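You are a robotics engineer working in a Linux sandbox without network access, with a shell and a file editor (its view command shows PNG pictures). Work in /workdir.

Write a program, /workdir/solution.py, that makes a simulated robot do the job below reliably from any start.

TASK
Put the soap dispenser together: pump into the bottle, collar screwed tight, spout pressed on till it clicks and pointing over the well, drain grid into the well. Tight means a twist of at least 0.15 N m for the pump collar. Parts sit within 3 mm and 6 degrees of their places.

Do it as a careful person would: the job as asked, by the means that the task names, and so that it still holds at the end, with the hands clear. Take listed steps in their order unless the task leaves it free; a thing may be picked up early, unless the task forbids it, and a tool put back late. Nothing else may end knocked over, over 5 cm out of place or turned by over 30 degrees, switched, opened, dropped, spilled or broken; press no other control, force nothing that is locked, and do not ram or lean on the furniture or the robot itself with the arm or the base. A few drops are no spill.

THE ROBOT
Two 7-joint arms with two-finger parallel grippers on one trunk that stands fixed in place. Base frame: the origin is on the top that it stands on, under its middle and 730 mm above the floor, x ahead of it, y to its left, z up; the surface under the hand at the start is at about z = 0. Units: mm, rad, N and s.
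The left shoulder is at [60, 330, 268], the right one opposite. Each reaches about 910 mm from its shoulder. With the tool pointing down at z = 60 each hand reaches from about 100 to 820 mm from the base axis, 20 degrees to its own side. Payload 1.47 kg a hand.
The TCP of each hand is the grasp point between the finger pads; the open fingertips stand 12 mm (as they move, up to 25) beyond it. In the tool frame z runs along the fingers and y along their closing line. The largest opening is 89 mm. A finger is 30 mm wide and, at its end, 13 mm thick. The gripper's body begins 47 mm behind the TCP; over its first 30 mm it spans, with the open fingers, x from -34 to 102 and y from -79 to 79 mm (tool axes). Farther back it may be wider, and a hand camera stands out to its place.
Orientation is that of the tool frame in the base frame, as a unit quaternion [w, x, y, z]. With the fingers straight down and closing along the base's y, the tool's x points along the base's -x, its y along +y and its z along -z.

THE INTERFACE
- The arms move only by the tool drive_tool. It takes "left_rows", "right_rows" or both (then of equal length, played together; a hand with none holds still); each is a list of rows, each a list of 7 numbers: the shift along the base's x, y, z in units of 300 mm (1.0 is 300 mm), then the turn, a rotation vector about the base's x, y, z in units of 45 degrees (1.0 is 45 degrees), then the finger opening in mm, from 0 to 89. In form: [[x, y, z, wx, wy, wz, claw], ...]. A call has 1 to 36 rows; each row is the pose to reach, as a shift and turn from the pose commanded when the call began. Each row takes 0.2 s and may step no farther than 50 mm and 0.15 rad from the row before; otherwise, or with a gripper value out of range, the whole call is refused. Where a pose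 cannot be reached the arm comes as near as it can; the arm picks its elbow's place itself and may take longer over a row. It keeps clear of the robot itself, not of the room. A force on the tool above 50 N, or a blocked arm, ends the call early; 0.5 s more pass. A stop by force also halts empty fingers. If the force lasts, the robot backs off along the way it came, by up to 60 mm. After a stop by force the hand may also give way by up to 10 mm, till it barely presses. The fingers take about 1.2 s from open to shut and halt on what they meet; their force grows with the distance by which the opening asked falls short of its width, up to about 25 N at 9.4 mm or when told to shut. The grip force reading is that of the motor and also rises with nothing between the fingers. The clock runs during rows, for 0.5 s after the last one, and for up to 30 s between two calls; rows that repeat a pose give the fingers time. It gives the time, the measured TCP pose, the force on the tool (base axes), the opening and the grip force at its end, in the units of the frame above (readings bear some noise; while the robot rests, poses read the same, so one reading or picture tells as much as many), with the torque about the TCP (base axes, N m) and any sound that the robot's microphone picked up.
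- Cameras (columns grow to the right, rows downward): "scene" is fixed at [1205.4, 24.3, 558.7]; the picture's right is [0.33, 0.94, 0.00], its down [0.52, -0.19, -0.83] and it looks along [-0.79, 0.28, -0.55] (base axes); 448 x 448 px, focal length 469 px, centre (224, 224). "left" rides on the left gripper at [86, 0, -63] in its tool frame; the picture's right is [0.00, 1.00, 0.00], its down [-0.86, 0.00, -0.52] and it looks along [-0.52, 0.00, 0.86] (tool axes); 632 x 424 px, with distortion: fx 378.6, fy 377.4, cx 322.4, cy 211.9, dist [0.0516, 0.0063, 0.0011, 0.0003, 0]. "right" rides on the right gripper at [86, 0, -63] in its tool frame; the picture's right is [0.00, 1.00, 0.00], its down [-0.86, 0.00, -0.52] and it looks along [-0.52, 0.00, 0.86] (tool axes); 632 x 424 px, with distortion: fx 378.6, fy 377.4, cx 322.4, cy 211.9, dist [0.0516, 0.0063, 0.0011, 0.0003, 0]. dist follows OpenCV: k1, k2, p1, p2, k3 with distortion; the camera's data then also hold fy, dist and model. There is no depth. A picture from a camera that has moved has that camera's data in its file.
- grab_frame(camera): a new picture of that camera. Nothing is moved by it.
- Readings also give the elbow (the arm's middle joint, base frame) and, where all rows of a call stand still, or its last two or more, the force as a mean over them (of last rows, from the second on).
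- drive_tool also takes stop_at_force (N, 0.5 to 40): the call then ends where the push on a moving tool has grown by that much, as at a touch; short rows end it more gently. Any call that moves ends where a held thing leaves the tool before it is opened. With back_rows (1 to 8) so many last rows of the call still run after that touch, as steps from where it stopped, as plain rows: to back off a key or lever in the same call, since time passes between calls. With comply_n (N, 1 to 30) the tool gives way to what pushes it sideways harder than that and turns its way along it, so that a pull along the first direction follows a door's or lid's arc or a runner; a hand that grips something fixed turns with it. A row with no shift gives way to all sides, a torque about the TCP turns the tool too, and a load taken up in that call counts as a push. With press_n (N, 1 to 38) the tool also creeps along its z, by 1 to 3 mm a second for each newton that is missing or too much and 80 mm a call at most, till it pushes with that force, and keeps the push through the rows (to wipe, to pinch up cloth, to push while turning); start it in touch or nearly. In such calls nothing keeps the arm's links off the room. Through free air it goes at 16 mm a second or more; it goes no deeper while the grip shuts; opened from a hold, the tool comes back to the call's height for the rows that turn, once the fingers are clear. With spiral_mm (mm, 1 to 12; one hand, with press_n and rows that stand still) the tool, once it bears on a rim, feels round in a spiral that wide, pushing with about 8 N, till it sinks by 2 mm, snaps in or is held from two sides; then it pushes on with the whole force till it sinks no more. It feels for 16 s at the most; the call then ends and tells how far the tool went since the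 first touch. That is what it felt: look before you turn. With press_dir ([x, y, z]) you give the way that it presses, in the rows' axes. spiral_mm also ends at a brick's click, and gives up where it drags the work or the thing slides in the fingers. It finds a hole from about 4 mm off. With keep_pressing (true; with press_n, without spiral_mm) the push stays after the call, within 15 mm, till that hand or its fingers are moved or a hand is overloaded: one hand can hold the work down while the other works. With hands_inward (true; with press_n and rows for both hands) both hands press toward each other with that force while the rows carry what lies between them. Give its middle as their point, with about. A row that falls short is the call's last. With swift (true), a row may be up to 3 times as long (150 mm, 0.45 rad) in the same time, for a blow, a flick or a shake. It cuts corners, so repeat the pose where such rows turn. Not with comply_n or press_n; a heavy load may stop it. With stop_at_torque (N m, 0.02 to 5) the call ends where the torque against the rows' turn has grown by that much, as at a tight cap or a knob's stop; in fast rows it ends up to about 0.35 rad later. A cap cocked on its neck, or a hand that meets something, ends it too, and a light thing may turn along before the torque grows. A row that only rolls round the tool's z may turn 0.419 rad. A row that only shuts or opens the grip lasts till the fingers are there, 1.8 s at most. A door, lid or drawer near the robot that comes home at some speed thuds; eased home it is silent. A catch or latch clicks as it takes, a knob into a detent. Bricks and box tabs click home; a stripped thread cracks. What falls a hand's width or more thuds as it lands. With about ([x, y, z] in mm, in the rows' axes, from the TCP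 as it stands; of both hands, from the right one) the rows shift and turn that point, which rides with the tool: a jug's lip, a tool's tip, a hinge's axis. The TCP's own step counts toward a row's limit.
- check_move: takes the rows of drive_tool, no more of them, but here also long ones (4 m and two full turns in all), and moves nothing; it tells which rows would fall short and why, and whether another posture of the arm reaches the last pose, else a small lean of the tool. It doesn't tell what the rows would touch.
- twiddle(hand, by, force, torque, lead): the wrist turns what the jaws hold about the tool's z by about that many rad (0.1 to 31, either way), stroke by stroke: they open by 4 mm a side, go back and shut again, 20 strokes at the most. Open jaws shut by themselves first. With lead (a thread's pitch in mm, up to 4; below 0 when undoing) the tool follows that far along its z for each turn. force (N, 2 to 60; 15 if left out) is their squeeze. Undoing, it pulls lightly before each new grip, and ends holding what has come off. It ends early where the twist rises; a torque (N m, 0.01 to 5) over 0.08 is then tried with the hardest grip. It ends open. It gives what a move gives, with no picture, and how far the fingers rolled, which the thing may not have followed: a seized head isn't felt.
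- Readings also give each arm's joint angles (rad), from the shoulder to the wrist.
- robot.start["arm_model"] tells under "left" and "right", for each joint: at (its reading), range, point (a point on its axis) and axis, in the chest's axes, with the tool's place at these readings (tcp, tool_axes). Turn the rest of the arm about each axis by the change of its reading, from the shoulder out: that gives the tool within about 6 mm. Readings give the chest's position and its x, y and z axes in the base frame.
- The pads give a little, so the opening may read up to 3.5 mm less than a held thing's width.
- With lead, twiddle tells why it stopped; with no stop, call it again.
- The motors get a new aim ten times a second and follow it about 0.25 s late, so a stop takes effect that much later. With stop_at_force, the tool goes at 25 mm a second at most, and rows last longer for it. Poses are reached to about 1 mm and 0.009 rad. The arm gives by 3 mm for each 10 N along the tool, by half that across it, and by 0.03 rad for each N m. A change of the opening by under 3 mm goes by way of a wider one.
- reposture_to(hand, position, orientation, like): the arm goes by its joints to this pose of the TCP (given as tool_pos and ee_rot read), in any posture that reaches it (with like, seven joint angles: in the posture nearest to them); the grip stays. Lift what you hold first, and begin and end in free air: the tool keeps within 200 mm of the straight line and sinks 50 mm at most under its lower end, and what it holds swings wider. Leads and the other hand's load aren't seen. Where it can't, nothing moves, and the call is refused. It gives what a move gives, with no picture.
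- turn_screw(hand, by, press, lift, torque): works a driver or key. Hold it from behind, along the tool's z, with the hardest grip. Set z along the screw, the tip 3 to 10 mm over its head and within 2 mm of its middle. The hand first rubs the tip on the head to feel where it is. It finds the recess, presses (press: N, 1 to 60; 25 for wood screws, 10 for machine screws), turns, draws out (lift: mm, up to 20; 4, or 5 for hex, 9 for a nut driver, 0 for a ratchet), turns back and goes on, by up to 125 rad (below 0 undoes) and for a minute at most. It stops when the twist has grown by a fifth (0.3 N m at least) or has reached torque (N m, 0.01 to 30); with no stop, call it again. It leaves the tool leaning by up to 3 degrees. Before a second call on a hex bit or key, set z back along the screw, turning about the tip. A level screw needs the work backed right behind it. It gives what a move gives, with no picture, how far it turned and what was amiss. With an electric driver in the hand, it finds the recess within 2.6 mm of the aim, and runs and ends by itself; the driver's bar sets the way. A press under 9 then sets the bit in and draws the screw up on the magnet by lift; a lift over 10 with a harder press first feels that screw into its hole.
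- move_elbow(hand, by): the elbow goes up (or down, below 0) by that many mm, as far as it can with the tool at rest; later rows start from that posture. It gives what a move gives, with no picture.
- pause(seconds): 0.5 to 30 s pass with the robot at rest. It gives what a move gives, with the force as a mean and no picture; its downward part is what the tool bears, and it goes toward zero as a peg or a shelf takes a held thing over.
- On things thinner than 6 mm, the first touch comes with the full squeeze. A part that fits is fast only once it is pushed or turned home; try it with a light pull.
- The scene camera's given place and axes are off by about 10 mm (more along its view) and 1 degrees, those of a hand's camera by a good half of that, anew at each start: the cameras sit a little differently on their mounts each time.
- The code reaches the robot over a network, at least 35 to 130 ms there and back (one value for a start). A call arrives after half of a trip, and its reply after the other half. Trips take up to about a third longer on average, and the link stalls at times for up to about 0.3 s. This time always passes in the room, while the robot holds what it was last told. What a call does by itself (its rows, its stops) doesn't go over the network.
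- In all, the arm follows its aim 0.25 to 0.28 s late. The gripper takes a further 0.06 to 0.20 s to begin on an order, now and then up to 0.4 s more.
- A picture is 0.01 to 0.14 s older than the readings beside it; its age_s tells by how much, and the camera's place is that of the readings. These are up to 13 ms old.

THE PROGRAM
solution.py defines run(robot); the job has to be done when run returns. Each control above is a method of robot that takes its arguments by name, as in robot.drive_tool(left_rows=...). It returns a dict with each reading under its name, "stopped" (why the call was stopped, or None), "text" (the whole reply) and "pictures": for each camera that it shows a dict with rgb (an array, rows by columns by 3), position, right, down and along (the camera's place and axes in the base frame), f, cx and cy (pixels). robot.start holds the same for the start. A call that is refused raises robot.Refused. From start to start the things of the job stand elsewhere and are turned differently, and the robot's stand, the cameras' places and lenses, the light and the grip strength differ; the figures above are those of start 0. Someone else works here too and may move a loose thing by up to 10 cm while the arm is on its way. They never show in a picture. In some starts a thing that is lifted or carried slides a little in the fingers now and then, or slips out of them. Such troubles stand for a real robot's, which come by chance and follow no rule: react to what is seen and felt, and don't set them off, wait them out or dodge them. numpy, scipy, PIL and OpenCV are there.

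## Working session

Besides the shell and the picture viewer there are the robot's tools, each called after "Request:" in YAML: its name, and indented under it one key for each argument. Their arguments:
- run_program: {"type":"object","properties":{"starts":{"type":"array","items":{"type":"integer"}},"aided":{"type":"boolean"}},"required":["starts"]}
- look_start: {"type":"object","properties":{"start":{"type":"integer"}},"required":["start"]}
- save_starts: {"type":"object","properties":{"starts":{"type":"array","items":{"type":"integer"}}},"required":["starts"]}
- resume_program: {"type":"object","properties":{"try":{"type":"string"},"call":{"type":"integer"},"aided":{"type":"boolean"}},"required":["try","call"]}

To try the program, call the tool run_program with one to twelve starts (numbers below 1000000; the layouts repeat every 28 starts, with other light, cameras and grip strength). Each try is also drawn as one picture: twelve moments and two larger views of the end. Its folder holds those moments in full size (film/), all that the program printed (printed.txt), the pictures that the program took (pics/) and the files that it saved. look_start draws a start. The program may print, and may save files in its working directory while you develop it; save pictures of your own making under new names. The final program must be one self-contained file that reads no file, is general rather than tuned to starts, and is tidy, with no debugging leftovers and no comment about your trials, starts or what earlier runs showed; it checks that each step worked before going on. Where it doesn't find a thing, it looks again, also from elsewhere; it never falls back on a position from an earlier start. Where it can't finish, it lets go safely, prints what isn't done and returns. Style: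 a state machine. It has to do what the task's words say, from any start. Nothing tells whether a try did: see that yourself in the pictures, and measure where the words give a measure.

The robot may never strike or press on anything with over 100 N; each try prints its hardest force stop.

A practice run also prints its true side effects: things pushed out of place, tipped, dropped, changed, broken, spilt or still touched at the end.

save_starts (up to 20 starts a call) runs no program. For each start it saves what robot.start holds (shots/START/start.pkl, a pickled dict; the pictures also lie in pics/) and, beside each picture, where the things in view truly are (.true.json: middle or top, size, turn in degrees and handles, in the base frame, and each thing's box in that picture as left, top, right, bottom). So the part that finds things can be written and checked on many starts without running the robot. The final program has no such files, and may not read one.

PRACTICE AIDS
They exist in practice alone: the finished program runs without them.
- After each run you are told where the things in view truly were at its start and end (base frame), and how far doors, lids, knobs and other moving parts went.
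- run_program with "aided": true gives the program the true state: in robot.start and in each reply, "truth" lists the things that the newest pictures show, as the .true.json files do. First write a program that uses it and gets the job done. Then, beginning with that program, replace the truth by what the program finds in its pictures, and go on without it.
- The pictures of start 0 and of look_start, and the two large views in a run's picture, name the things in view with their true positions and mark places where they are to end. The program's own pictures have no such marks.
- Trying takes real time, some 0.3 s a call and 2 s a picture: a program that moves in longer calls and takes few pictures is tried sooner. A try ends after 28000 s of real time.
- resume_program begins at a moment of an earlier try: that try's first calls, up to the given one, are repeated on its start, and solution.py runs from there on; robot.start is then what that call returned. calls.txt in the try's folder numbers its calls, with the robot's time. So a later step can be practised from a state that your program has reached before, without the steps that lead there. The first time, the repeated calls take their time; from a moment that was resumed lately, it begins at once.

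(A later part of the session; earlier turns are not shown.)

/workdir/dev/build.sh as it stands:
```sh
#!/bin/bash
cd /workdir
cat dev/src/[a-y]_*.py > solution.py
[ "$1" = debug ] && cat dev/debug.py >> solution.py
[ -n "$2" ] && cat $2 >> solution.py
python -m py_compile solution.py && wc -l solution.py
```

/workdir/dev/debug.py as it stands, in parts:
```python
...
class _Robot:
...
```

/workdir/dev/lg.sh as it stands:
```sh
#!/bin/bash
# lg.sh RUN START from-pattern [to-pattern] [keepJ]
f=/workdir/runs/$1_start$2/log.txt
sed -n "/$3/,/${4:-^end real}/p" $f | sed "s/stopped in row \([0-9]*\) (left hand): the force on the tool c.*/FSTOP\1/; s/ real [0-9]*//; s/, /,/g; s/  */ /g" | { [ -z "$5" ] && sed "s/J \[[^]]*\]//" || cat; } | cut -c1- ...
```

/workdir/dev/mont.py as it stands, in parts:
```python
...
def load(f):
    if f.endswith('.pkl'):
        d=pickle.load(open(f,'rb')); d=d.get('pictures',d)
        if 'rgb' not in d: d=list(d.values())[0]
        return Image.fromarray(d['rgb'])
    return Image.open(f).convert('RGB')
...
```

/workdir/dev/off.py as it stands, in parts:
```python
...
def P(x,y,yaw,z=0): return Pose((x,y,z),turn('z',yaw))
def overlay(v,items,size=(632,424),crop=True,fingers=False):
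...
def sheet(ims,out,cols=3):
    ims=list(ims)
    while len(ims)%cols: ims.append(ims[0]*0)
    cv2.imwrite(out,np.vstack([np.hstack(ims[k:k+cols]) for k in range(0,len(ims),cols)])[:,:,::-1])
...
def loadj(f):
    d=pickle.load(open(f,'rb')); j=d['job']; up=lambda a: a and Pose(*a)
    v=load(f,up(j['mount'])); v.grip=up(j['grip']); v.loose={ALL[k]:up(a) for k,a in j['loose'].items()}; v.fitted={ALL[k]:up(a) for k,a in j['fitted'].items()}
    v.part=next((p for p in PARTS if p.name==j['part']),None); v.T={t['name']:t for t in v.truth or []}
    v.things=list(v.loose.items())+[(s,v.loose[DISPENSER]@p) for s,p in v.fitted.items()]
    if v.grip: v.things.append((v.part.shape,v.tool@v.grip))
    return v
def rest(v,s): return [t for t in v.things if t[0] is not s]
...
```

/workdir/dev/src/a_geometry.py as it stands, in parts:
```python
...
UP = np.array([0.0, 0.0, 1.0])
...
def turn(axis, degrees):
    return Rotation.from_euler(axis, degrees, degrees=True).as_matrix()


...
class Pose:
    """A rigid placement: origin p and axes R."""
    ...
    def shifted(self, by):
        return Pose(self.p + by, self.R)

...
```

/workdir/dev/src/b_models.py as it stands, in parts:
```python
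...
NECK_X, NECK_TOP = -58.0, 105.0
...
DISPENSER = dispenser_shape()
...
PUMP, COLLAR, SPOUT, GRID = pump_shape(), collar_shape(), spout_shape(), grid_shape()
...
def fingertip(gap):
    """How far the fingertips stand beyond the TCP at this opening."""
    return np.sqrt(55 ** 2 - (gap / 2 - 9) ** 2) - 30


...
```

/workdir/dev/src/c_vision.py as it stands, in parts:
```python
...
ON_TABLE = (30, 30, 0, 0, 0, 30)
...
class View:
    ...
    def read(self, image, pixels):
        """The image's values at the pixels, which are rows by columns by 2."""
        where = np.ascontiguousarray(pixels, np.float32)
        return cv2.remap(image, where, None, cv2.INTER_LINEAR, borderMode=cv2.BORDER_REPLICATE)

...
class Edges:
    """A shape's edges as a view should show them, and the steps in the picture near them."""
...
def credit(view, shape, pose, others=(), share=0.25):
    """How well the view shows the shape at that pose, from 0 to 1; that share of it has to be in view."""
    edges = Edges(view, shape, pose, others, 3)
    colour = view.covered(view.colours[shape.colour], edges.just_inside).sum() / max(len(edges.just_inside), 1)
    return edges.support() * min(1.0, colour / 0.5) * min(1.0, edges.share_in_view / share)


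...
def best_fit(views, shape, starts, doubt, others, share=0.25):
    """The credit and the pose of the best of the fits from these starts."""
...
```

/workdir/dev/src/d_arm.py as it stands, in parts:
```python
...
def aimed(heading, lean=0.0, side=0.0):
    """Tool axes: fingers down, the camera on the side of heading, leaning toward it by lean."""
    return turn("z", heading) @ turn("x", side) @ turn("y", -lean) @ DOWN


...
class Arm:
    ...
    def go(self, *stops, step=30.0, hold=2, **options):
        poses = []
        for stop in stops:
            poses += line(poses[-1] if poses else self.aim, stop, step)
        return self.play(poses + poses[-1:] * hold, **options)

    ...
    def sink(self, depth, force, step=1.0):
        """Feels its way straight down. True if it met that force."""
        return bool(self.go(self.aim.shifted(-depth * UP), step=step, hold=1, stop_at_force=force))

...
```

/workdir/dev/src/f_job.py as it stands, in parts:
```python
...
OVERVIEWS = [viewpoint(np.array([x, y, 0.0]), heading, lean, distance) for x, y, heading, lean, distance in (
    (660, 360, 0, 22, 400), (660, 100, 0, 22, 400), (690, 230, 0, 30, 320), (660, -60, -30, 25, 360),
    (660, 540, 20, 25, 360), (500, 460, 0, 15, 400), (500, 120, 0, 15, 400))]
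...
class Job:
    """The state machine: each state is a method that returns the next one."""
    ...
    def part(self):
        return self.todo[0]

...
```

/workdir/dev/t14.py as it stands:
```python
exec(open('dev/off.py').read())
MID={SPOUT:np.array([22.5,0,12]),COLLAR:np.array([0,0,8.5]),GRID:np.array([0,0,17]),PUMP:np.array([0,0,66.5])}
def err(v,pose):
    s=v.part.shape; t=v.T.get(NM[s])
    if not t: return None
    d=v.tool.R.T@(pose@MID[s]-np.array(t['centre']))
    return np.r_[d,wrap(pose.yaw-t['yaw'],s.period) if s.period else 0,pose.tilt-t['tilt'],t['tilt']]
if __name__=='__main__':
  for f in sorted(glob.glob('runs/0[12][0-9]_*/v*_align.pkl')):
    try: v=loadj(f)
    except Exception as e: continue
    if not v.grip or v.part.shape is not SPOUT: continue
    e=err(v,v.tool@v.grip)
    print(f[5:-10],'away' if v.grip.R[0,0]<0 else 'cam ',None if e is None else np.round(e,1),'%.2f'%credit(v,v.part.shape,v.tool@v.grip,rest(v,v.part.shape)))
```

```bash
cd /workdir; grep -o "the arm would[^']*" runs/022_start16/log.txt | head -2 | cut -c1-300; for s in 16 20; do W=150 dev/lg.sh 022 $s "== align grid" "== insert grid" | grep -E "look v|fit|held|SETB"; done; grep -h "fit dispenser" runs/022_start*/log.txt | awk '{print $4}' | sort -n | head -30 | tr '\n' ' '; cat > dev/t20.py <<'E'
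exec(open('dev/t14.py').read().split("if __name__")[0])
ims=[]
fs=[sorted(glob.glob('runs/022_start%d/v*grid_align.pkl'%s))[k] for s,k in ((16,0),(16,1),(20,0),(20,1))]+[sorted(glob.glob('runs/022_start16/v*collar_align.pkl'))[k] for k in (0,-1)]
for f in fs:
    v=loadj(f); o=rest(v,DISPENSER); e=Edges(v,DISPENSER,v.loose[DISPENSER],o,3); print(f,'share %.2f n %d'%(e.share_in_view,len(e.points)),'credit %.2f'%credit(v,DISPENSER,v.loose[DISPENSER],o,.15))
    ims.append(overlay(v,[(DISPENSER,v.loose[DISPENSER],o)],crop=False))
sheet(ims,'dev/o.png',3)
E
timeout 200 python dev/t20.py
```

```text
the arm would meet the other arm; short by 14.0 mm and 0.0 rad)
the arm would meet the other arm; short by 18.0 mm and 0.087 rad)
 #312 look v89_grid_align
 held grid credit 0.86 change 5.1 [606.55 345.65 60.11] yaw 80.4 tilt 0.3 TRUE [607. 346.] z[60.0,94.0] yaw 80.0 tilt 0
 fit dispenser credit 0.60 [596.06 273.81 0. ] yaw 80.8 tilt 0.0 TRUE [596. 274.] z[0.0,105.0] yaw 81.0 tilt 0
!! SETBACK the dispenser is not where it was
 #316 look v90_grid_survey
 #318 look v91_grid_survey
 #320 look v92_grid_survey
 #323 look v93_grid_align
 held grid credit 0.83 change 8.2 [605.72 344.64 59.45] yaw 80.6 tilt 3.4 TRUE [606. 346.] z[56.0,96.0] yaw 81.0 tilt 3
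 fit dispenser credit 0.91 [595.93 274.11 0. ] yaw 80.9 tilt 0.0 TRUE [596. 274.] z[0.0,105.0] yaw 81.0 tilt 0
 #325 look v94_grid_align
 held grid credit 0.87 change 0.2 [601.36 312.15 47.28] yaw 80.4 tilt 0.4 TRUE [601. 312.] z[47.0,81.0] yaw 81.0 tilt 0
 fit dispenser credit 1.00 [595.59 273.56 0. ] yaw 80.6 tilt 0.0 TRUE [596. 274.] z[0.0,105.0] yaw 81.0 tilt 0
 #124 look v38_grid_align
 held grid credit 0.86 change 0.8 [623.61 427.2 67.13] yaw 85.1 tilt 0.7 TRUE [624. 428.] z[66.0,101.0] yaw 85.0 tilt 0
 fit dispenser credit 0.59 [616.23 354.47 0. ] yaw 82.9 tilt 0.0 TRUE [618. 355.] z[0.0,105.0] yaw 85.0 tilt 0
!! SETBACK the dispenser is not where it was
 #128 look v39_grid_survey
 #130 look v40_grid_survey
 #132 look v41_grid_survey
 #135 look v42_grid_align
 held grid credit 0.85 change 0.4 [623.92 427.98 65.67] yaw 84.8 tilt 0.2 TRUE [624. 428.] z[65.0,99.0] yaw 84.0 tilt 0
 fit dispenser credit 0.64 [617.98 354.88 0. ] yaw 84.5 tilt 0.0 TRUE [618. 355.] z[0.0,105.0] yaw 85.0 tilt 0
 #137 look v43_grid_align
 held grid credit 0.84 change 0.3 [622.48 392.92 47.55] yaw 84.7 tilt 0.1 TRUE [622. 393.] z[47.0,82.0] yaw 84.0 tilt 0
 fit dispenser credit 0.97 [618.77 354.45 0. ] yaw 84.9 tilt 0.0 TRUE [618. 355.] z[0.0,105.0] yaw 85.0 tilt 0
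0.17 0.20 0.20 0.20 0.59 0.60 0.62 0.64 0.67 0.68 0.72 0.78 0.79 0.80 0.81 0.83 0.84 0.84 0.84 0.85 0.85 0.86 0.86 0.86 0.86 0.87 0.88 0.88 0.88 0.88 runs/022_start16/v89_grid_align.pkl share 0.69 n 116 credit 0.15
runs/022_start16/v93_grid_align.pkl share 0.67 n 117 credit 0.21
runs/022_start20/v38_grid_align.pkl share 0.68 n 116 credit 0.39
runs/022_start20/v42_grid_align.pkl share 0.66 n 114 credit 0.89
runs/022_start16/v51_collar_align.pkl share 0.03 n 49 credit 0.19
runs/022_start16/v71_collar_align.pkl share 1.00 n 322 credit 0.86
```

View /workdir/dev/o.png

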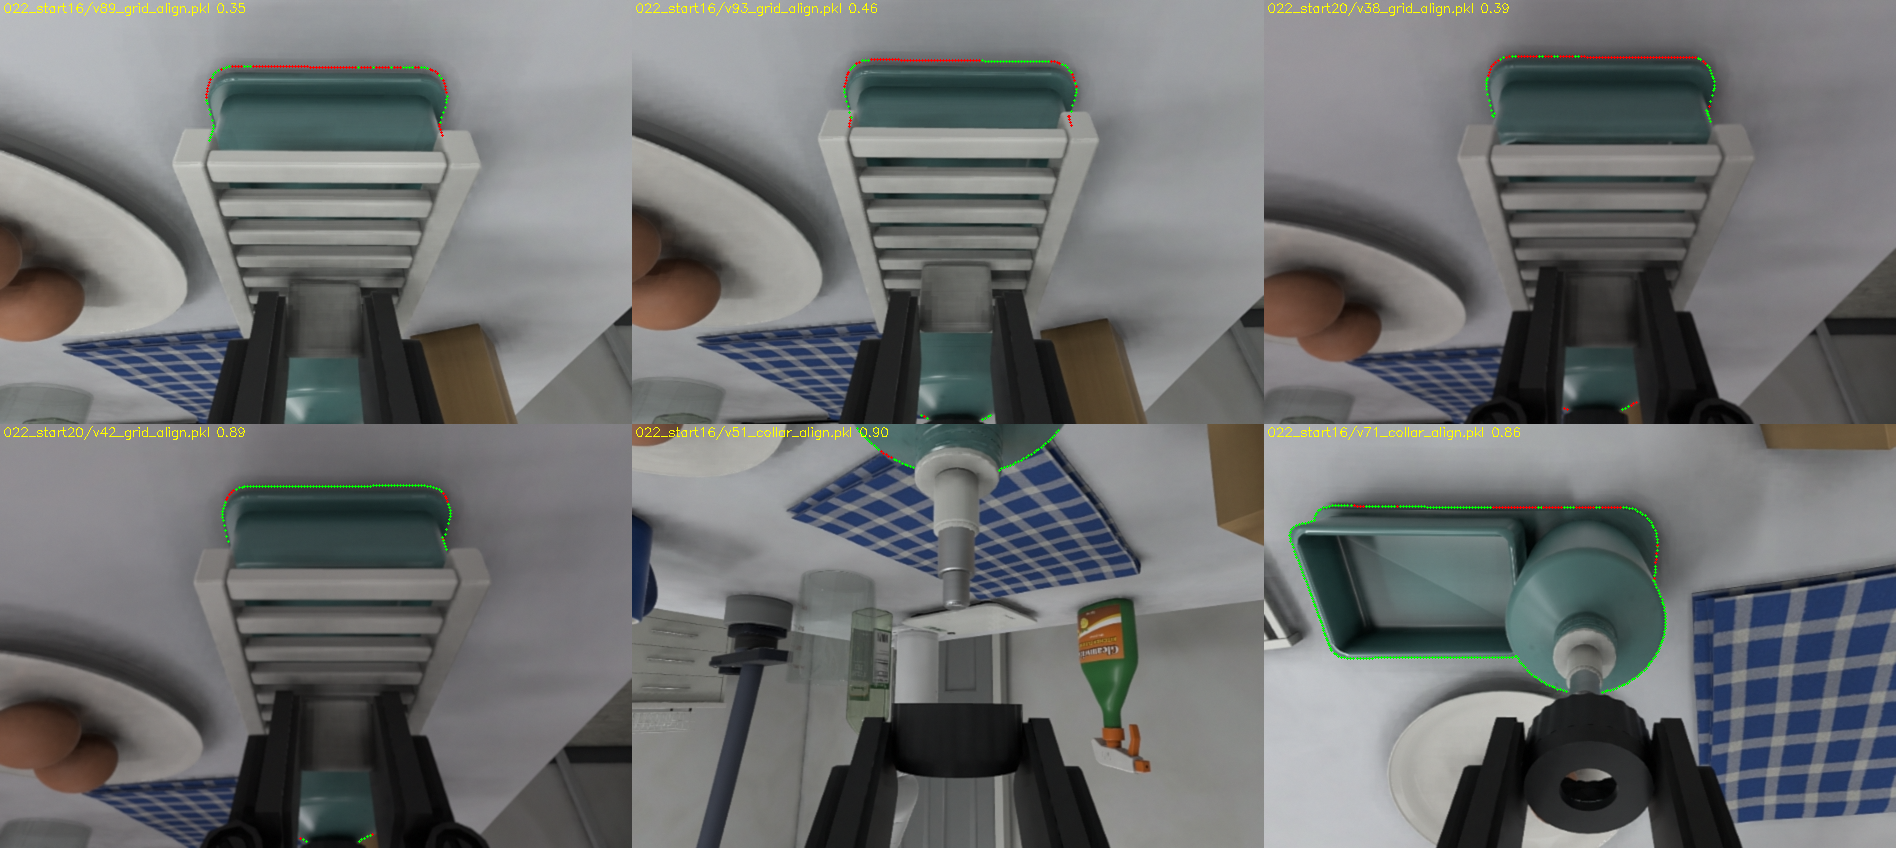

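View /workdir/start0/pics/000_scene.png

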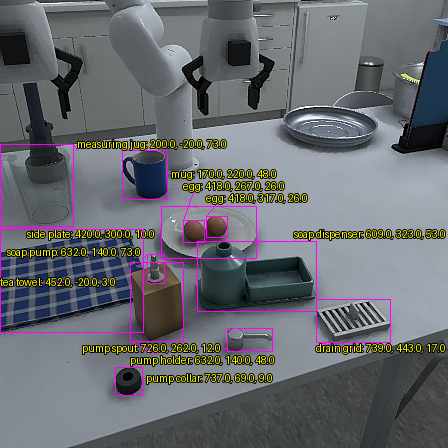

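```bash
cd /workdir; cat > dev/t21.py <<'E'
exec(open('dev/t14.py').read().split("if __name__")[0])
R={}
for f in sorted(glob.glob('runs/02[12]_*/v*_align.pkl')+glob.glob('runs/022_*/v*_screw.pkl')):
    v=loadj(f); o=rest(v,DISPENSER); D=v.loose[DISPENSER]; e=Edges(v,DISPENSER,D,o,3)
    t=v.T.get('soap dispenser')
    if not t: print(f,len(e.points)); continue
    sc,p=best_fit([v],DISPENSER,[D],ON_TABLE,o,.15)
    T=P(*t['centre'][:2],t['yaw'])
    R.setdefault(v.part.name+('' if v.grip else '-screw'),[]).append((len(e.points),sc,np.linalg.norm(p@(NECK_X,0,0)-T@(NECK_X,0,0)),np.linalg.norm(D@(NECK_X,0,0)-T@(NECK_X,0,0))))
for k,r in R.items():
    r=np.array(r); print(k,len(r),'n',np.percentile(r[:,0],[0,10,50,100]),'credit',np.percentile(r[:,1],[0,10,50]),'err new',np.percentile(r[:,2],[50,90,100]),'err old',np.percentile(r[:,3],[50,90,100]))
E
timeout 500 python dev/t21.py
cat > dev/t22.py <<'E'
exec(open('dev/t14.py').read().split("if __name__")[0])
ims=[]
for f in sorted(glob.glob('runs/022_start16/v*collar_pick.pkl'),key=lambda f:int(f.split('/v')[1].split('_')[0]))[4:12]:
    v=loadj(f); o=rest(v,COLLAR); p=best_fit([v],COLLAR,[v.loose[COLLAR]],ON_TABLE,o)[1]
    ims.append(overlay(v,[(COLLAR,p,o)],size=(400,400)))
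sheet(ims,'dev/o.png',4)
E
timeout 100 python dev/t22.py
```

```text
pump 41 n [244. 256. 268. 287.] credit [0.95 0.96 0.97] err new [0.69 1.26 1.52] err old [0.67 1.23 1.43]
collar 44 n [ 41.  235.1 286.5 324. ] credit [0.17 0.9  0.98] err new [0.93 1.36 1.8 ] err old [0.71 1.21 1.8 ]
spout 51 n [140. 162. 199. 250.] credit [0.81 0.89 0.96] err new [0.69 1.05 1.2 ] err old [0.7  1.1  1.53]
grid 46 n [ 49.   63.5 113.  172. ] credit [0.38 0.68 0.91] err new [0.95 2.03 4.17] err old [0.92 1.82 4.24]
collar-screw 13 n [271. 277. 294. 316.] credit [0.91 0.92 0.97] err new [1.17 1.64 2.05] err old [0.88 1.25 1.68]
```

View /workdir/dev/o.png

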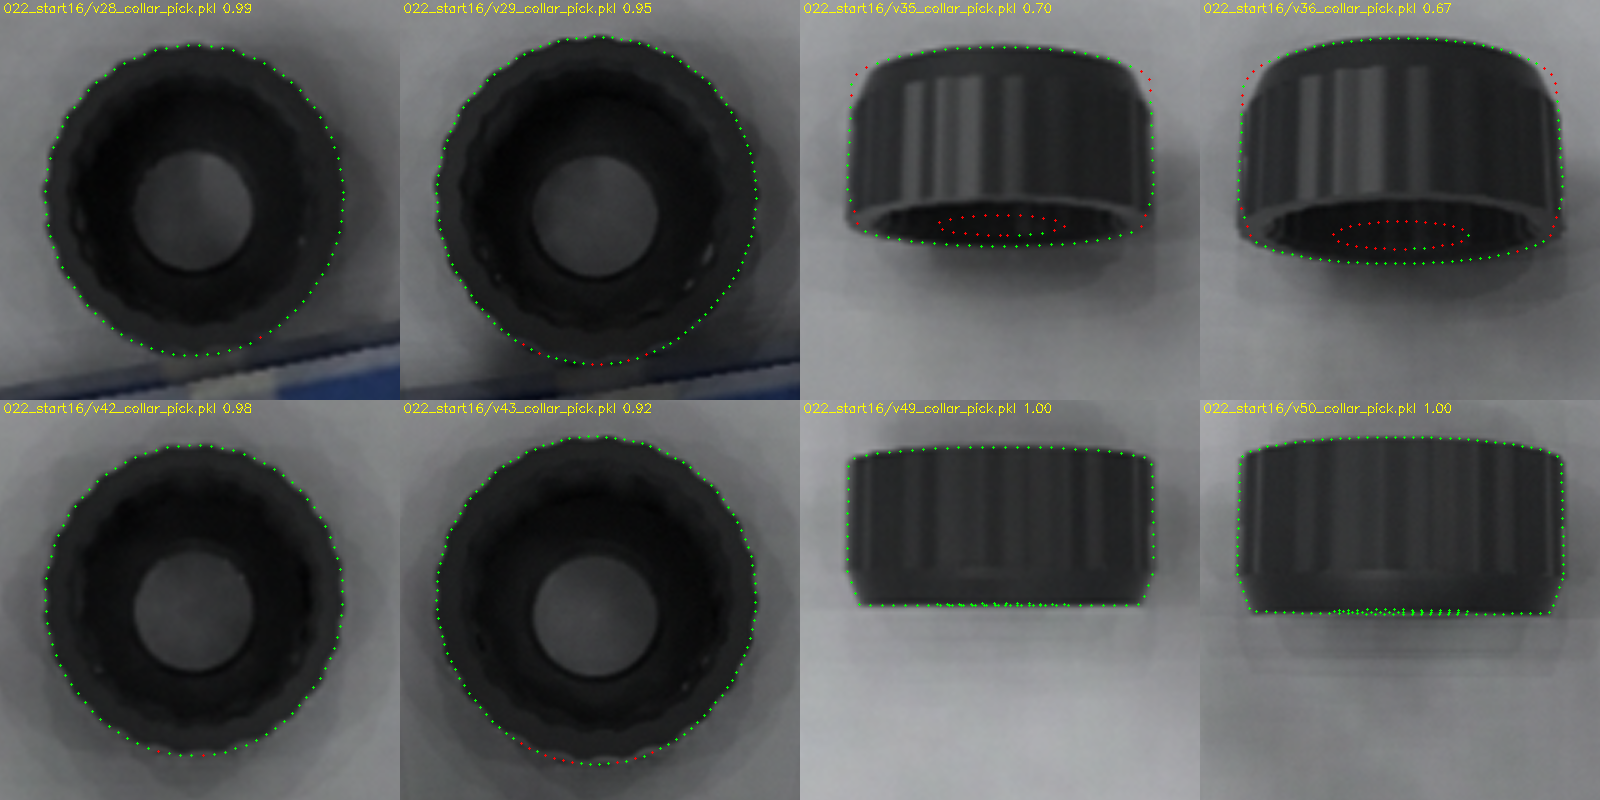

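```bash
cd /workdir; cat dev/t12.py; python - <<'E'
import pickle,glob
for f in sorted(glob.glob('shots/*/start.pkl'))[:28]:
    d=pickle.load(open(f,'rb')); print(f.split('/')[1],d['right_tool_pos'],d['left_tool_pos'],end=' | ')
E
```

```text
exec(open('dev/off.py').read())
import collections
rng=np.random.default_rng(int(sys.argv[2])); mode=sys.argv[1]; R=collections.defaultdict(collections.Counter); t00=time.time(); bad=[]
while time.time()-t00<float(sys.argv[3]):
    s=rng.integers(28)
    if s==22: continue
    T=layout(s); W={n:(sh,tpose(T[k])) for n,k,sh in (('dispenser','soap dispenser',DISPENSER),('holder','pump holder',HOLDER),('collar','pump collar',COLLAR),('spout','pump spout',SPOUT),('grid','drain grid',GRID))}
    k=rng.integers(1 if mode=='move' else 0,4); part=PARTS[k]; D=W['dispenser'][1]
    for p in PARTS[:k]: W[p.name]=(p.shape,D@p.seat)
    home=(W.pop(part.name)[1] if k else W['holder'][1])@part.shape.middle; cloud=cloud_of(W.values()); a=rng.uniform(0,7)
    if mode=='move': r=0; c=home+rng.uniform(50,100)*np.array([np.cos(a),np.sin(a),0])
    else: r=rng.integers(len(part.rests)); c=home+rng.uniform()*(D@part.seat.p-home)+rng.uniform(0,90)*np.array([np.cos(a),np.sin(a),0])
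    pose=Pose((*c[:2],0),turn('z',rng.uniform(0,360)))@part.rests[r]; own=pose@part.shape.cloud
    if own[:,0].max()>790 or cKDTree(cloud[:,:2]).query(own[:,:2])[0].min()<(10 if mode=='move' else 1): continue
    g=best_grasp(part,pose,D,cloud,[]); key=(part.name,int(r))
    if g: R[key]['direct']+=1; continue
    h=best_handle(part,pose,cloud,[])
    if h:
        gr=h[0].inv()@pose; R[key]['h%d'%(round((best_posture(part,gr,h[1])[1]@gr).tilt/15)*15)]+=1
    else:
        without=lambda n: cloud_of([v for q,v in W.items() if q not in n])
        free=lambda n: bool(best_handle(part,pose,without(n),[]))
        R[key]['NONE '+('holder' if free(['holder']) else 'disp' if free(['dispenser','pump','collar','spout']) else 'other')]+=1
for k in sorted(R): print(k,dict(R[k]))
0 [462.5, 5.4, 320.2] [407.4, 345.6, 280.1] | 1 [462.6, -0.8, 305.7] [484.5, 420.0, 293.2] | 10 [461.7, -30.5, 253.7] [389.3, 302.7, 312.5] | 11 [462.1, 22.7, 306.1] [499.1, 417.6, 253.2] | 12 [390.3, -32.9, 282.8] [424.1, 324.5, 275.7] | 13 [529.3, -27.0, 305.4] [395.1, 359.3, 280.1] | 14 [462.6, -14.2, 321.2] [362.6, 287.6, 362.2] | 15 [462.1, -23.8, 284.6] [364.9, 374.7, 319.6] | 16 [537.7, -20.1, 269.5] [410.0, 372.7, 334.4] | 17 [462.6, -17.1, 348.6] [451.7, 454.8, 273.6] | 18 [462.6, 10.4, 308.0] [369.4, 345.9, 324.2] | 19 [530.0, -30.5, 325.4] [431.3, 416.0, 315.5] | 2 [461.0, -37.6, 255.4] [375.5, 269.9, 294.7] | 20 [462.0, -28.1, 342.8] [487.5, 431.7, 275.8] | 21 [459.0, -59.5, 269.6] [459.8, 446.5, 277.6] | 22 [434.8, -471.5, 337.7] [459.8, 429.3, 358.0] | 23 [390.4, -28.1, 335.3] [433.8, 455.4, 316.1] | 24 [502.7, -0.3, 305.5] [354.9, 296.7, 362.1] | 25 [462.9, -5.8, 359.2] [409.2, 417.2, 304.2] | 26 [462.5, -14.7, 288.2] [421.5, 482.8, 325.2] | 27 [390.4, -31.8, 327.1] [345.2, 308.1, 354.6] |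 3 [462.8, -10.2, 291.5] [403.6, 350.4, 287.9] | 4 [462.8, 12.6, 309.2] [364.3, 382.3, 339.8] | 5 [551.5, -33.8, 256.0] [485.6, 406.3, 272.6] | 6 [389.5, -40.0, 321.9] [476.9, 428.9, 255.6] | 7 [389.6, -38.7, 292.9] [434.1, 471.4, 259.0] | 8 [462.0, -25.0, 322.2] [363.1, 287.2, 354.1] | 9 [389.4, -39.7, 291.5] [395.7, 456.2, 314.8] | 
```

```bash
cd /workdir; (timeout 400 python dev/t12.py fall 1 300 > dev/a.txt & timeout 400 python dev/t12.py fall 2 300 > dev/b.txt; wait); cat dev/a.txt; echo; cat dev/b.txt
```

```text
('collar', 0) {'direct': 52, 'NONE holder': 3}
('collar', 1) {'NONE holder': 9, 'h30': 20, 'direct': 8, 'h75': 1, 'h45': 8, 'h60': 3, 'NONE other': 1, 'NONE disp': 3}
('collar', 2) {'h120': 8, 'h105': 7, 'h90': 27, 'NONE holder': 7, 'h135': 2, 'NONE disp': 1}
('grid', 0) {'direct': 27, 'h0': 4}
('grid', 1) {'NONE other': 5, 'h45': 19, 'NONE disp': 4}
('grid', 2) {'h60': 11, 'h75': 5, 'h90': 7, 'h45': 6}
('pump', 0) {'NONE disp': 4, 'NONE holder': 17, 'h90': 35, 'direct': 15, 'h75': 4}
('spout', 0) {'direct': 18, 'NONE holder': 2}
('spout', 1) {'h45': 9, 'h30': 8, 'NONE holder': 5, 'h15': 4, 'NONE disp': 1, 'NONE other': 1}
('spout', 2) {'h30': 14, 'h15': 5, 'h45': 9, 'h60': 2, 'NONE disp': 1, 'NONE holder': 3}
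('spout', 3) {'h105': 10, 'h90': 14, 'h120': 3, 'NONE holder': 1}

('collar', 0) {'direct': 43, 'NONE holder': 5}
('collar', 1) {'direct': 7, 'h30': 9, 'NONE holder': 9, 'h45': 7, 'h15': 1, 'h60': 7, 'NONE disp': 1}
('collar', 2) {'h90': 28, 'NONE holder': 4, 'h105': 7, 'h120': 1}
('grid', 0) {'direct': 27, 'h0': 1}
('grid', 1) {'h45': 17, 'NONE other': 3, 'NONE disp': 2}
('grid', 2) {'h45': 5, 'h75': 10, 'h60': 3, 'h90': 7, 'NONE disp': 1}
('pump', 0) {'h90': 30, 'h75': 7, 'NONE holder': 9, 'direct': 5, 'NONE disp': 4}
('spout', 0) {'direct': 28, 'h0': 4}
('spout', 1) {'h60': 2, 'h30': 9, 'h15': 4, 'h45': 10, 'NONE holder': 2, 'NONE disp': 2}
('spout', 2) {'h45': 10, 'NONE holder': 2, 'h30': 9, 'h15': 3}
('spout', 3) {'h105': 14, 'h120': 2, 'h90': 5}
```

```bash
cd /workdir; W=150 dev/lg.sh 022 14 "== survey pump" "== carry pump" | head; head -c 600 runs/022_start14/calls.txt; cat > dev/x3.py <<'E'
def run(robot):
    _S['t0'] = _tm.time(); _S['job'] = j = Job(_Robot(robot)); arm = j.arm; r = arm.robot
    def tr(tag, k):
        r.grab_frame(camera='left'); t = _S['truth'].get(k)
        print(tag, arm.tool.p, arm.force, t and (t['centre'], t['yaw'], t['tilt']), (arm.reply['stopped'] or '')[:60])
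        return t
    for k, top, lean, shift, n in (('pump collar', 17, 0, (-10, -40, 0), 3), ('pump collar', 17, 25, (0, 30, 0), 3), ('pump spout', 24, 25, (40, 0, 0), 3), ('pump spout', 24, -20, (-20, 30, 0), 5)):
        arm.opening = 0
        arm.go(Pose((*arm.aim.p[:2], 220), arm.aim.R)); arm.go(OVERVIEWS[1]); t = tr('over', k)
        c = np.r_[t['centre'][:2], top]
        if k == 'pump spout': c -= 22.5 * turn('z', t['yaw'])[:, 0]
        R = aimed(-60 if k == 'pump collar' else 90, lean); tip = np.array([-15 * np.sign(R[2, 0]) * (abs(lean) > 1), 0, fingertip(0)])
        g = Pose(c - R @ tip, R)
        arm.go(g.shifted(180 * UP), g.shifted(60 * UP)); arm.go(g.shifted(12 * UP), step=5, stop_at_force=4); arm.sink(25, 2.5); print('touch', arm.tool.p - g.p)
        arm.go(arm.aim.shifted(shift), step=4, press_n=n, press_dir=[0, 0, -1]); tr('dragged %s' % (shift,), k)
        arm.aim = arm.tool; arm.go(arm.aim.shifted(40 * UP), step=10); tr('lifted', k)
E
dev/build.sh debug dev/x3.py
```

```text
== survey pump
 #15 drive23 t34 [667.5 360.1 303.6] h0.2 l22.0 F [0.51,-0.25,-0.36] Tz 0.04 gap 88.8 0.1  
 #16 look v07_pump_survey
 #17 drive12 t41 [667.1 101.1 302. ] h-0.1 l22.0 F [-0.04,-0.36,-0.24] Tz 0.01 gap 88.8 0.1  
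 #18 look v08_pump_survey
 scores ['disp 1.00','hold 0.27','grid 0.99','coll 0.36','spou 0.91','disp 0.97','hold 0.98','grid 0.39','coll 0.95','spou 0.84'] 146
 found dispenser [615.61 282.65 0. ] yaw 84.6 tilt 0.0 TRUE [616. 282.] z[0.0,105.0] yaw 85.0 tilt 0
 found grid [684.06 506.37 0. ] yaw 116.3 tilt 0.0 TRUE [684. 506.] z[0.0,34.0] yaw 116.0 tilt 0
 found spout [716.72 161.7 0. ] yaw 106.9 tilt 0.0 TRUE [717.2 162.37] z[0.0,24.0] yaw 106.0 tilt 0
 found holder [651.77 80.7 0. ] yaw 79.2 tilt 0.0 TRUE [652. 80.] z[0.0,96.0] yaw 79.0 tilt 0
1 3.0 s drive_tool
2 6.4 s reposture_to
3 7.8 s drive_tool
4 7.8 s grab_frame
5 13.7 s drive_tool
6 13.7 s grab_frame
7 15.8 s drive_tool
8 15.9 s grab_frame
9 20.3 s drive_tool
10 20.4 s grab_frame
11 24.9 s drive_tool
12 25.0 s grab_frame
13 27.5 s drive_tool
14 27.5 s grab_frame
15 33.9 s drive_tool
16 33.9 s grab_frame
17 40.8 s drive_tool
18 40.8 s grab_frame
19 46.8 s drive_tool
20 46.8 s grab_frame
21 49.9 s drive_tool
22 50.0 s grab_frame
23 52.9 s drive_tool
24 54.0 s drive_tool
25 55.6 s drive_tool
26 60.0 s drive_tool
27 62.3 s drive_tool
28 62.4 s grab_frame
29 64.5 s drive_tool
301522 solution.py
```

```bash
cd /workdir; ls dev dev/src; wc -l dev/src/*; cat dev/x3.py; cat dev/build.sh
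```

```text
dev:
a.png
a.txt
b.png
b.txt
b1.png
b2.png
b3.png
b4.png
base.py
build.sh
cal13.pkl
debug.py
debug_survey.py
disp.pkl
e1.py
lg.sh
m0.png
m1.py
m12.png
m1b.py
m2.py
m24.png
m3.py
m4.py
m5.py
m6.py
meas.py
mont.py
o.png
off.py
old
src
st.sh
sub.py
summary.py
t1.py
t10.py
t11.py
t12.py
t13.py
t14.py
t15.py
t16.py
t17.py
t18.py
t19.py
t2.py
t20.py
t21.py
t22.py
t3.py
t4.py
t5.py
t6.py
t7.py
t8.py
t9.py
u1.py
u2.py
u3.py
u4.py
u5.py
u6.py
u7.py
v1.py
x1.py
x2.py
x3.py

dev/src:
a_geometry.py
b_models.py
c_vision.py
d_arm.py
e_plan.py
f_job.py
  136 dev/src/a_geometry.py
   91 dev/src/b_models.py
  340 dev/src/c_vision.py
  155 dev/src/d_arm.py
  277 dev/src/e_plan.py
  437 dev/src/f_job.py
 1436 total
def run(robot):
    _S['t0'] = _tm.time(); _S['job'] = j = Job(_Robot(robot)); arm = j.arm; r = arm.robot
    def tr(tag, k):
        r.grab_frame(camera='left'); t = _S['truth'].get(k)
        print(tag, arm.tool.p, arm.force, t and (t['centre'], t['yaw'], t['tilt']), (arm.reply['stopped'] or '')[:60])
        return t
    for k, top, lean, shift, n in (('pump collar', 17, 0, (-10, -40, 0), 3), ('pump collar', 17, 25, (0, 30, 0), 3), ('pump spout', 24, 25, (40, 0, 0), 3), ('pump spout', 24, -20, (-20, 30, 0), 5)):
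        arm.opening = 0
        arm.go(Pose((*arm.aim.p[:2], 220), arm.aim.R)); arm.go(OVERVIEWS[1]); t = tr('over', k)
        c = np.r_[t['centre'][:2], top]
        if k == 'pump spout': c -= 22.5 * turn('z', t['yaw'])[:, 0]
        R = aimed(-60 if k == 'pump collar' else 90, lean); tip = np.array([-15 * np.sign(R[2, 0]) * (abs(lean) > 1), 0, fingertip(0)])
        g = Pose(c - R @ tip, R)
        arm.go(g.shifted(180 * UP), g.shifted(60 * UP)); arm.go(g.shifted(12 * UP), step=5, stop_at_force=4); arm.sink(25, 2.5); print('touch', arm.tool.p - g.p)
        arm.go(arm.aim.shifted(shift), step=4, press_n=n, press_dir=[0, 0, -1]); tr('dragged %s' % (shift,), k)
        arm.aim = arm.tool; arm.go(arm.aim.shifted(40 * UP), step=10); tr('lifted', k)
#!/bin/bash
cd /workdir
cat dev/src/[a-y]_*.py > solution.py
[ "$1" = debug ] && cat dev/debug.py >> solution.py
[ -n "$2" ] && cat $2 >> solution.py
python -m py_compile solution.py && wc -l solution.py
```

```bash
cd /workdir; cat dev/src/a_geometry.py dev/src/b_models.py
```

```text
"""Assembles the soap dispenser with the left arm: pump, collar, spout, drain grid.

Every part is a small model of convex solids whose edges are fitted to the pictures of the
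hand camera. Units are mm, N and degrees unless a name says otherwise.
"""
import dataclasses
import functools
import itertools
import re

import cv2
import numpy as np
from scipy.spatial import ConvexHull, cKDTree
from scipy.spatial.transform import Rotation

UP = np.array([0.0, 0.0, 1.0])


# ---------------------------------------------------------------------------- geometry

def turn(axis, degrees):
    return Rotation.from_euler(axis, degrees, degrees=True).as_matrix()


def spin(vector):
    return cv2.Rodrigues(np.radians(vector))[0]


def wrap(degrees, period=360.0):
    return (degrees + period / 2) % period - period / 2


class Pose:
    """A rigid placement: origin p and axes R."""

    def __init__(self, p=(0, 0, 0), R=None):
        self.p = np.array(p, float)
        self.R = np.eye(3) if R is None else np.array(R, float)

    def __matmul__(self, other):
        if isinstance(other, Pose):
            return Pose(self.p + self.R @ other.p, self.R @ other.R)
        return np.asarray(other, float) @ self.R.T + self.p

    def inv(self):
        return Pose(-self.R.T @ self.p, self.R.T)

    def shifted(self, by):
        return Pose(self.p + by, self.R)

    def nudged(self, step):
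        """Shifted by step[:3] and turned about its origin by the rotation vector step[3:]."""
        return Pose(self.p + step[:3], spin(step[3:]) @ self.R)

    def step_to(self, other):
        swing = Rotation.from_matrix(other.R @ self.R.T).as_rotvec(degrees=True)
        return np.r_[other.p - self.p, swing]

    @property
    def yaw(self):
        return np.degrees(np.arctan2(self.R[1, 0], self.R[0, 0]))

    @property
    def tilt(self):
        return np.degrees(np.arccos(np.clip(self.R[2, 2], -1, 1)))


def ring(radius, z, x=0.0, corners=48):
    angle = np.arange(corners) * 2 * np.pi / corners
    return np.c_[x + radius * np.cos(angle), radius * np.sin(angle), np.full(corners, z)]


def lathe(*profile, x=0.0):
    return np.vstack([ring(radius, z, x) for radius, z in profile])


def box(xs, ys, zs):
    return np.array(list(itertools.product(xs, ys, zs)), float)


def rod(start, end, radius):
    """A round bar whose axis lies in the xz plane."""
    along = np.subtract(end, start) / np.linalg.norm(np.subtract(end, start))
    rim = ring(radius, 0, corners=16) @ np.array([[0, 1, 0], np.cross(along, [0, 1, 0]), along])
    return np.vstack([rim + start, rim + end])


def rounded(x0, x1, half, radii, z, inset=0.0):
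    """A rectangle with rounded corners; radii are those at x0 and at x1."""
    back, front = radii
    centres = [(x1 - front, half - front, front), (x0 + back, half - back, back),
               (x0 + back, back - half, back), (x1 - front, front - half, front)]
    arcs = []
    for quarter, (x, y, radius) in enumerate(centres):
        angle = (quarter + np.linspace(0, 1, 6)) * np.pi / 2
        arcs.append(np.c_[x + (radius - inset) * np.cos(angle),
                          y + (radius - inset) * np.sin(angle), np.full(6, z)])
    return np.vstack(arcs)


class Shape:
    """Convex solids, closed creases on them, and the colour of the thing."""

    def __init__(self, name, solids, creases=(), colour=None, period=360.0, outlined=None, alikes=()):
        self.name = name
        self.alikes = alikes        # moves after which it looks almost the same
        self.solids = list(solids)
        self.creases = list(creases)
        self.colour = colour
        self.period = period
        self.outlined = self.solids if outlined is None else list(outlined)
        self.planes = [np.unique(ConvexHull(s).equations.round(5), axis=0) for s in self.solids]
        self.corners = np.vstack(self.solids)
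        self.middle = (self.corners.min(0) + self.corners.max(0)) / 2

    def hides(self, points, eye, skin=0.4):
        """Which of the points are hidden from the eye, all in the shape's frame."""
        hidden = np.zeros(len(points), bool)
        for planes in self.planes:
            height = planes[:, :3] @ eye + planes[:, 3] + skin
            rate = (points - eye) @ planes[:, :3].T
            crossing = -height / np.where(np.abs(rate) < 1e-9, 1e-9, rate)
            enter = np.where(rate < 0, crossing, 0).max(1)
            leave = np.where(rate >= 0, crossing, 1).min(1)
            hidden |= enter < np.minimum(leave, 1)
        return hidden

    def cloud(self):
        """Points spread over its surface."""
        spans = [np.linspace(low, high, int((high - low) / 7) + 2)
                 for low, high in zip(self.corners.min(0), self.corners.max(0))]
        points = box(*spans)
        height = np.min([(points @ p[:, :3].T + p[:, 3]).max(1) for p in self.planes], axis=0)
        return np.vstack([points[(height > -6) & (height < 1)], self.corners[::3]])


# ---------------------------------------------------------------------------- the things

NECK_X, NECK_TOP = -58.0, 105.0
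WELL_X, WELL_FLOOR, WELL_RIM = 38.2, 8.0, 38.0
FLANGE, PUMP_LENGTH = 90.0, 133.0
HOLDER_TOP = 96.0
DECK = 12.0
PITCH = 3.0
IN_HOLDER = Pose((0, 0, HOLDER_TOP - FLANGE))


def dispenser_shape():
    """Origin under the middle of its plate, x from the bottle to the well."""
    plate = np.vstack([rounded(-103, 103, 45, (22, 11.7), z, inset)
                       for z, inset in ((1.5, 0), (6.5, 0), (8, 1.5))])
    well = np.vstack([rounded(-21, 97.5, 40.2, (8.3, 8.3), z, inset)
                      for z, inset in ((8, 0), (WELL_RIM - 2, 0), (WELL_RIM - 0.6, 0.6), (WELL_RIM, 2))])
    bottle = lathe((38.6, 8), (38.6, 78), (37.4, 80.5), (13, 92), x=NECK_X)
    neck = lathe((13, 90), (13, NECK_TOP - 0.5), x=NECK_X)
    x, y = (well[:, :2] - (WELL_X, 0)).T
    walls = [np.vstack([well[side], box(np.add(xs, WELL_X), ys, (WELL_FLOOR, WELL_RIM))])
             for side, xs, ys in ((x > 54, (54,), (-35, 35)), (x < -54, (-54,), (-35, 35)),
                                  (y > 35, (-54, 54), (35,)), (y < -35, (-54, 54), (-35,)))]
    return Shape("dispenser", [plate, bottle, neck, *walls], [ring(9.45, NECK_TOP, NECK_X)], "teal",
                 outlined=[plate, well, bottle, neck])


def pump_shape():
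    """Origin at the foot of its tube."""
    solids = [lathe((3, 0), (3, 56)), lathe((3, 54), (8, 60), (8, FLANGE)),
              lathe((13, FLANGE), (13, FLANGE + 2)), lathe((7, FLANGE + 2), (7, 110)),
              lathe((5.5, 110), (5.5, 122)), lathe((4, 122), (4, 132), (3, PUMP_LENGTH))]
    return Shape("pump", solids, colour="pale", period=0)


def collar_shape():
    """Origin in the middle of its open side."""
    body = lathe((18, 0.5), (18, 13), (16.5, 17))
    return Shape("collar", [body], [ring(7.45, 17)], "black", period=0)


def spout_shape():
    """Origin under its head, x along the nozzle."""
    head = lathe((13, 0), (13, 22), (11.5, 24))
    solids = [head, rod((11, 0, 18), (47, 0, 18), 3.5), rod((47, 0, 18), (56.5, 0, 12.5), 3.5)]
    return Shape("spout", solids, [ring(10.7, 24)], "metal",
                 alikes=[Pose(R=turn("z", yaw)) for yaw in (-4, -2, 2, 4)])


def grid_shape():
    """Origin under its middle, x along its length."""
    rails = [box((-50.8, 50.8), (side * 25.8, side * 31.8), (0.2, DECK - 0.2)) for side in (-1, 1)]
    deck = box((-50.7, 50.7), (-28, 28), (8.2, DECK - 0.6))
    tab = box((-2.7, 2.7), (-10.8, 10.8), (DECK, 33.8))
    slots = [rounded(x + 2.8, x + 9.2, 25.6, (0.1, 0.1), DECK) for x in range(-48, 48, 12)]
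    return Shape("grid", [*rails, deck, tab], slots, "pale", period=180, alikes=[Pose((x, 0, 0)) for x in (-12, 12)])


DISPENSER = dispenser_shape()
HOLDER = Shape("holder", [box((-30, 30), (-30, 30), (0, HOLDER_TOP))],
               [rounded(-30, 30, 30, (0.1, 0.1), HOLDER_TOP)], "wood", period=90)
PUMP, COLLAR, SPOUT, GRID = pump_shape(), collar_shape(), spout_shape(), grid_shape()


# ---------------------------------------------------------------------------- the hand

def fingertip(gap):
    """How far the fingertips stand beyond the TCP at this opening."""
    return np.sqrt(55 ** 2 - (gap / 2 - 9) ** 2) - 30


def pad_middle(gap):
    return fingertip(gap) - 8


def touches_pads(points, gap):
    """Whether any of the points, given in the tool's frame, lies against a finger."""
    x, y, z = points.T
    return ((np.abs(x) < 16) & (np.abs(y) > gap / 2 - 2) & (z < fingertip(gap))).any()


def finger_boxes(gap):
    tip = fingertip(gap)
    boxes = []
    for side in (-1, 1):
        inner = side * gap / 2
        boxes += [((-15, 15), (inner, inner + side * 6.5), (tip - 45, tip - 0.5)),
                  ((-14, 14), (inner, inner + side * 13), (tip - 60, tip - 16))]
    return boxes
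```

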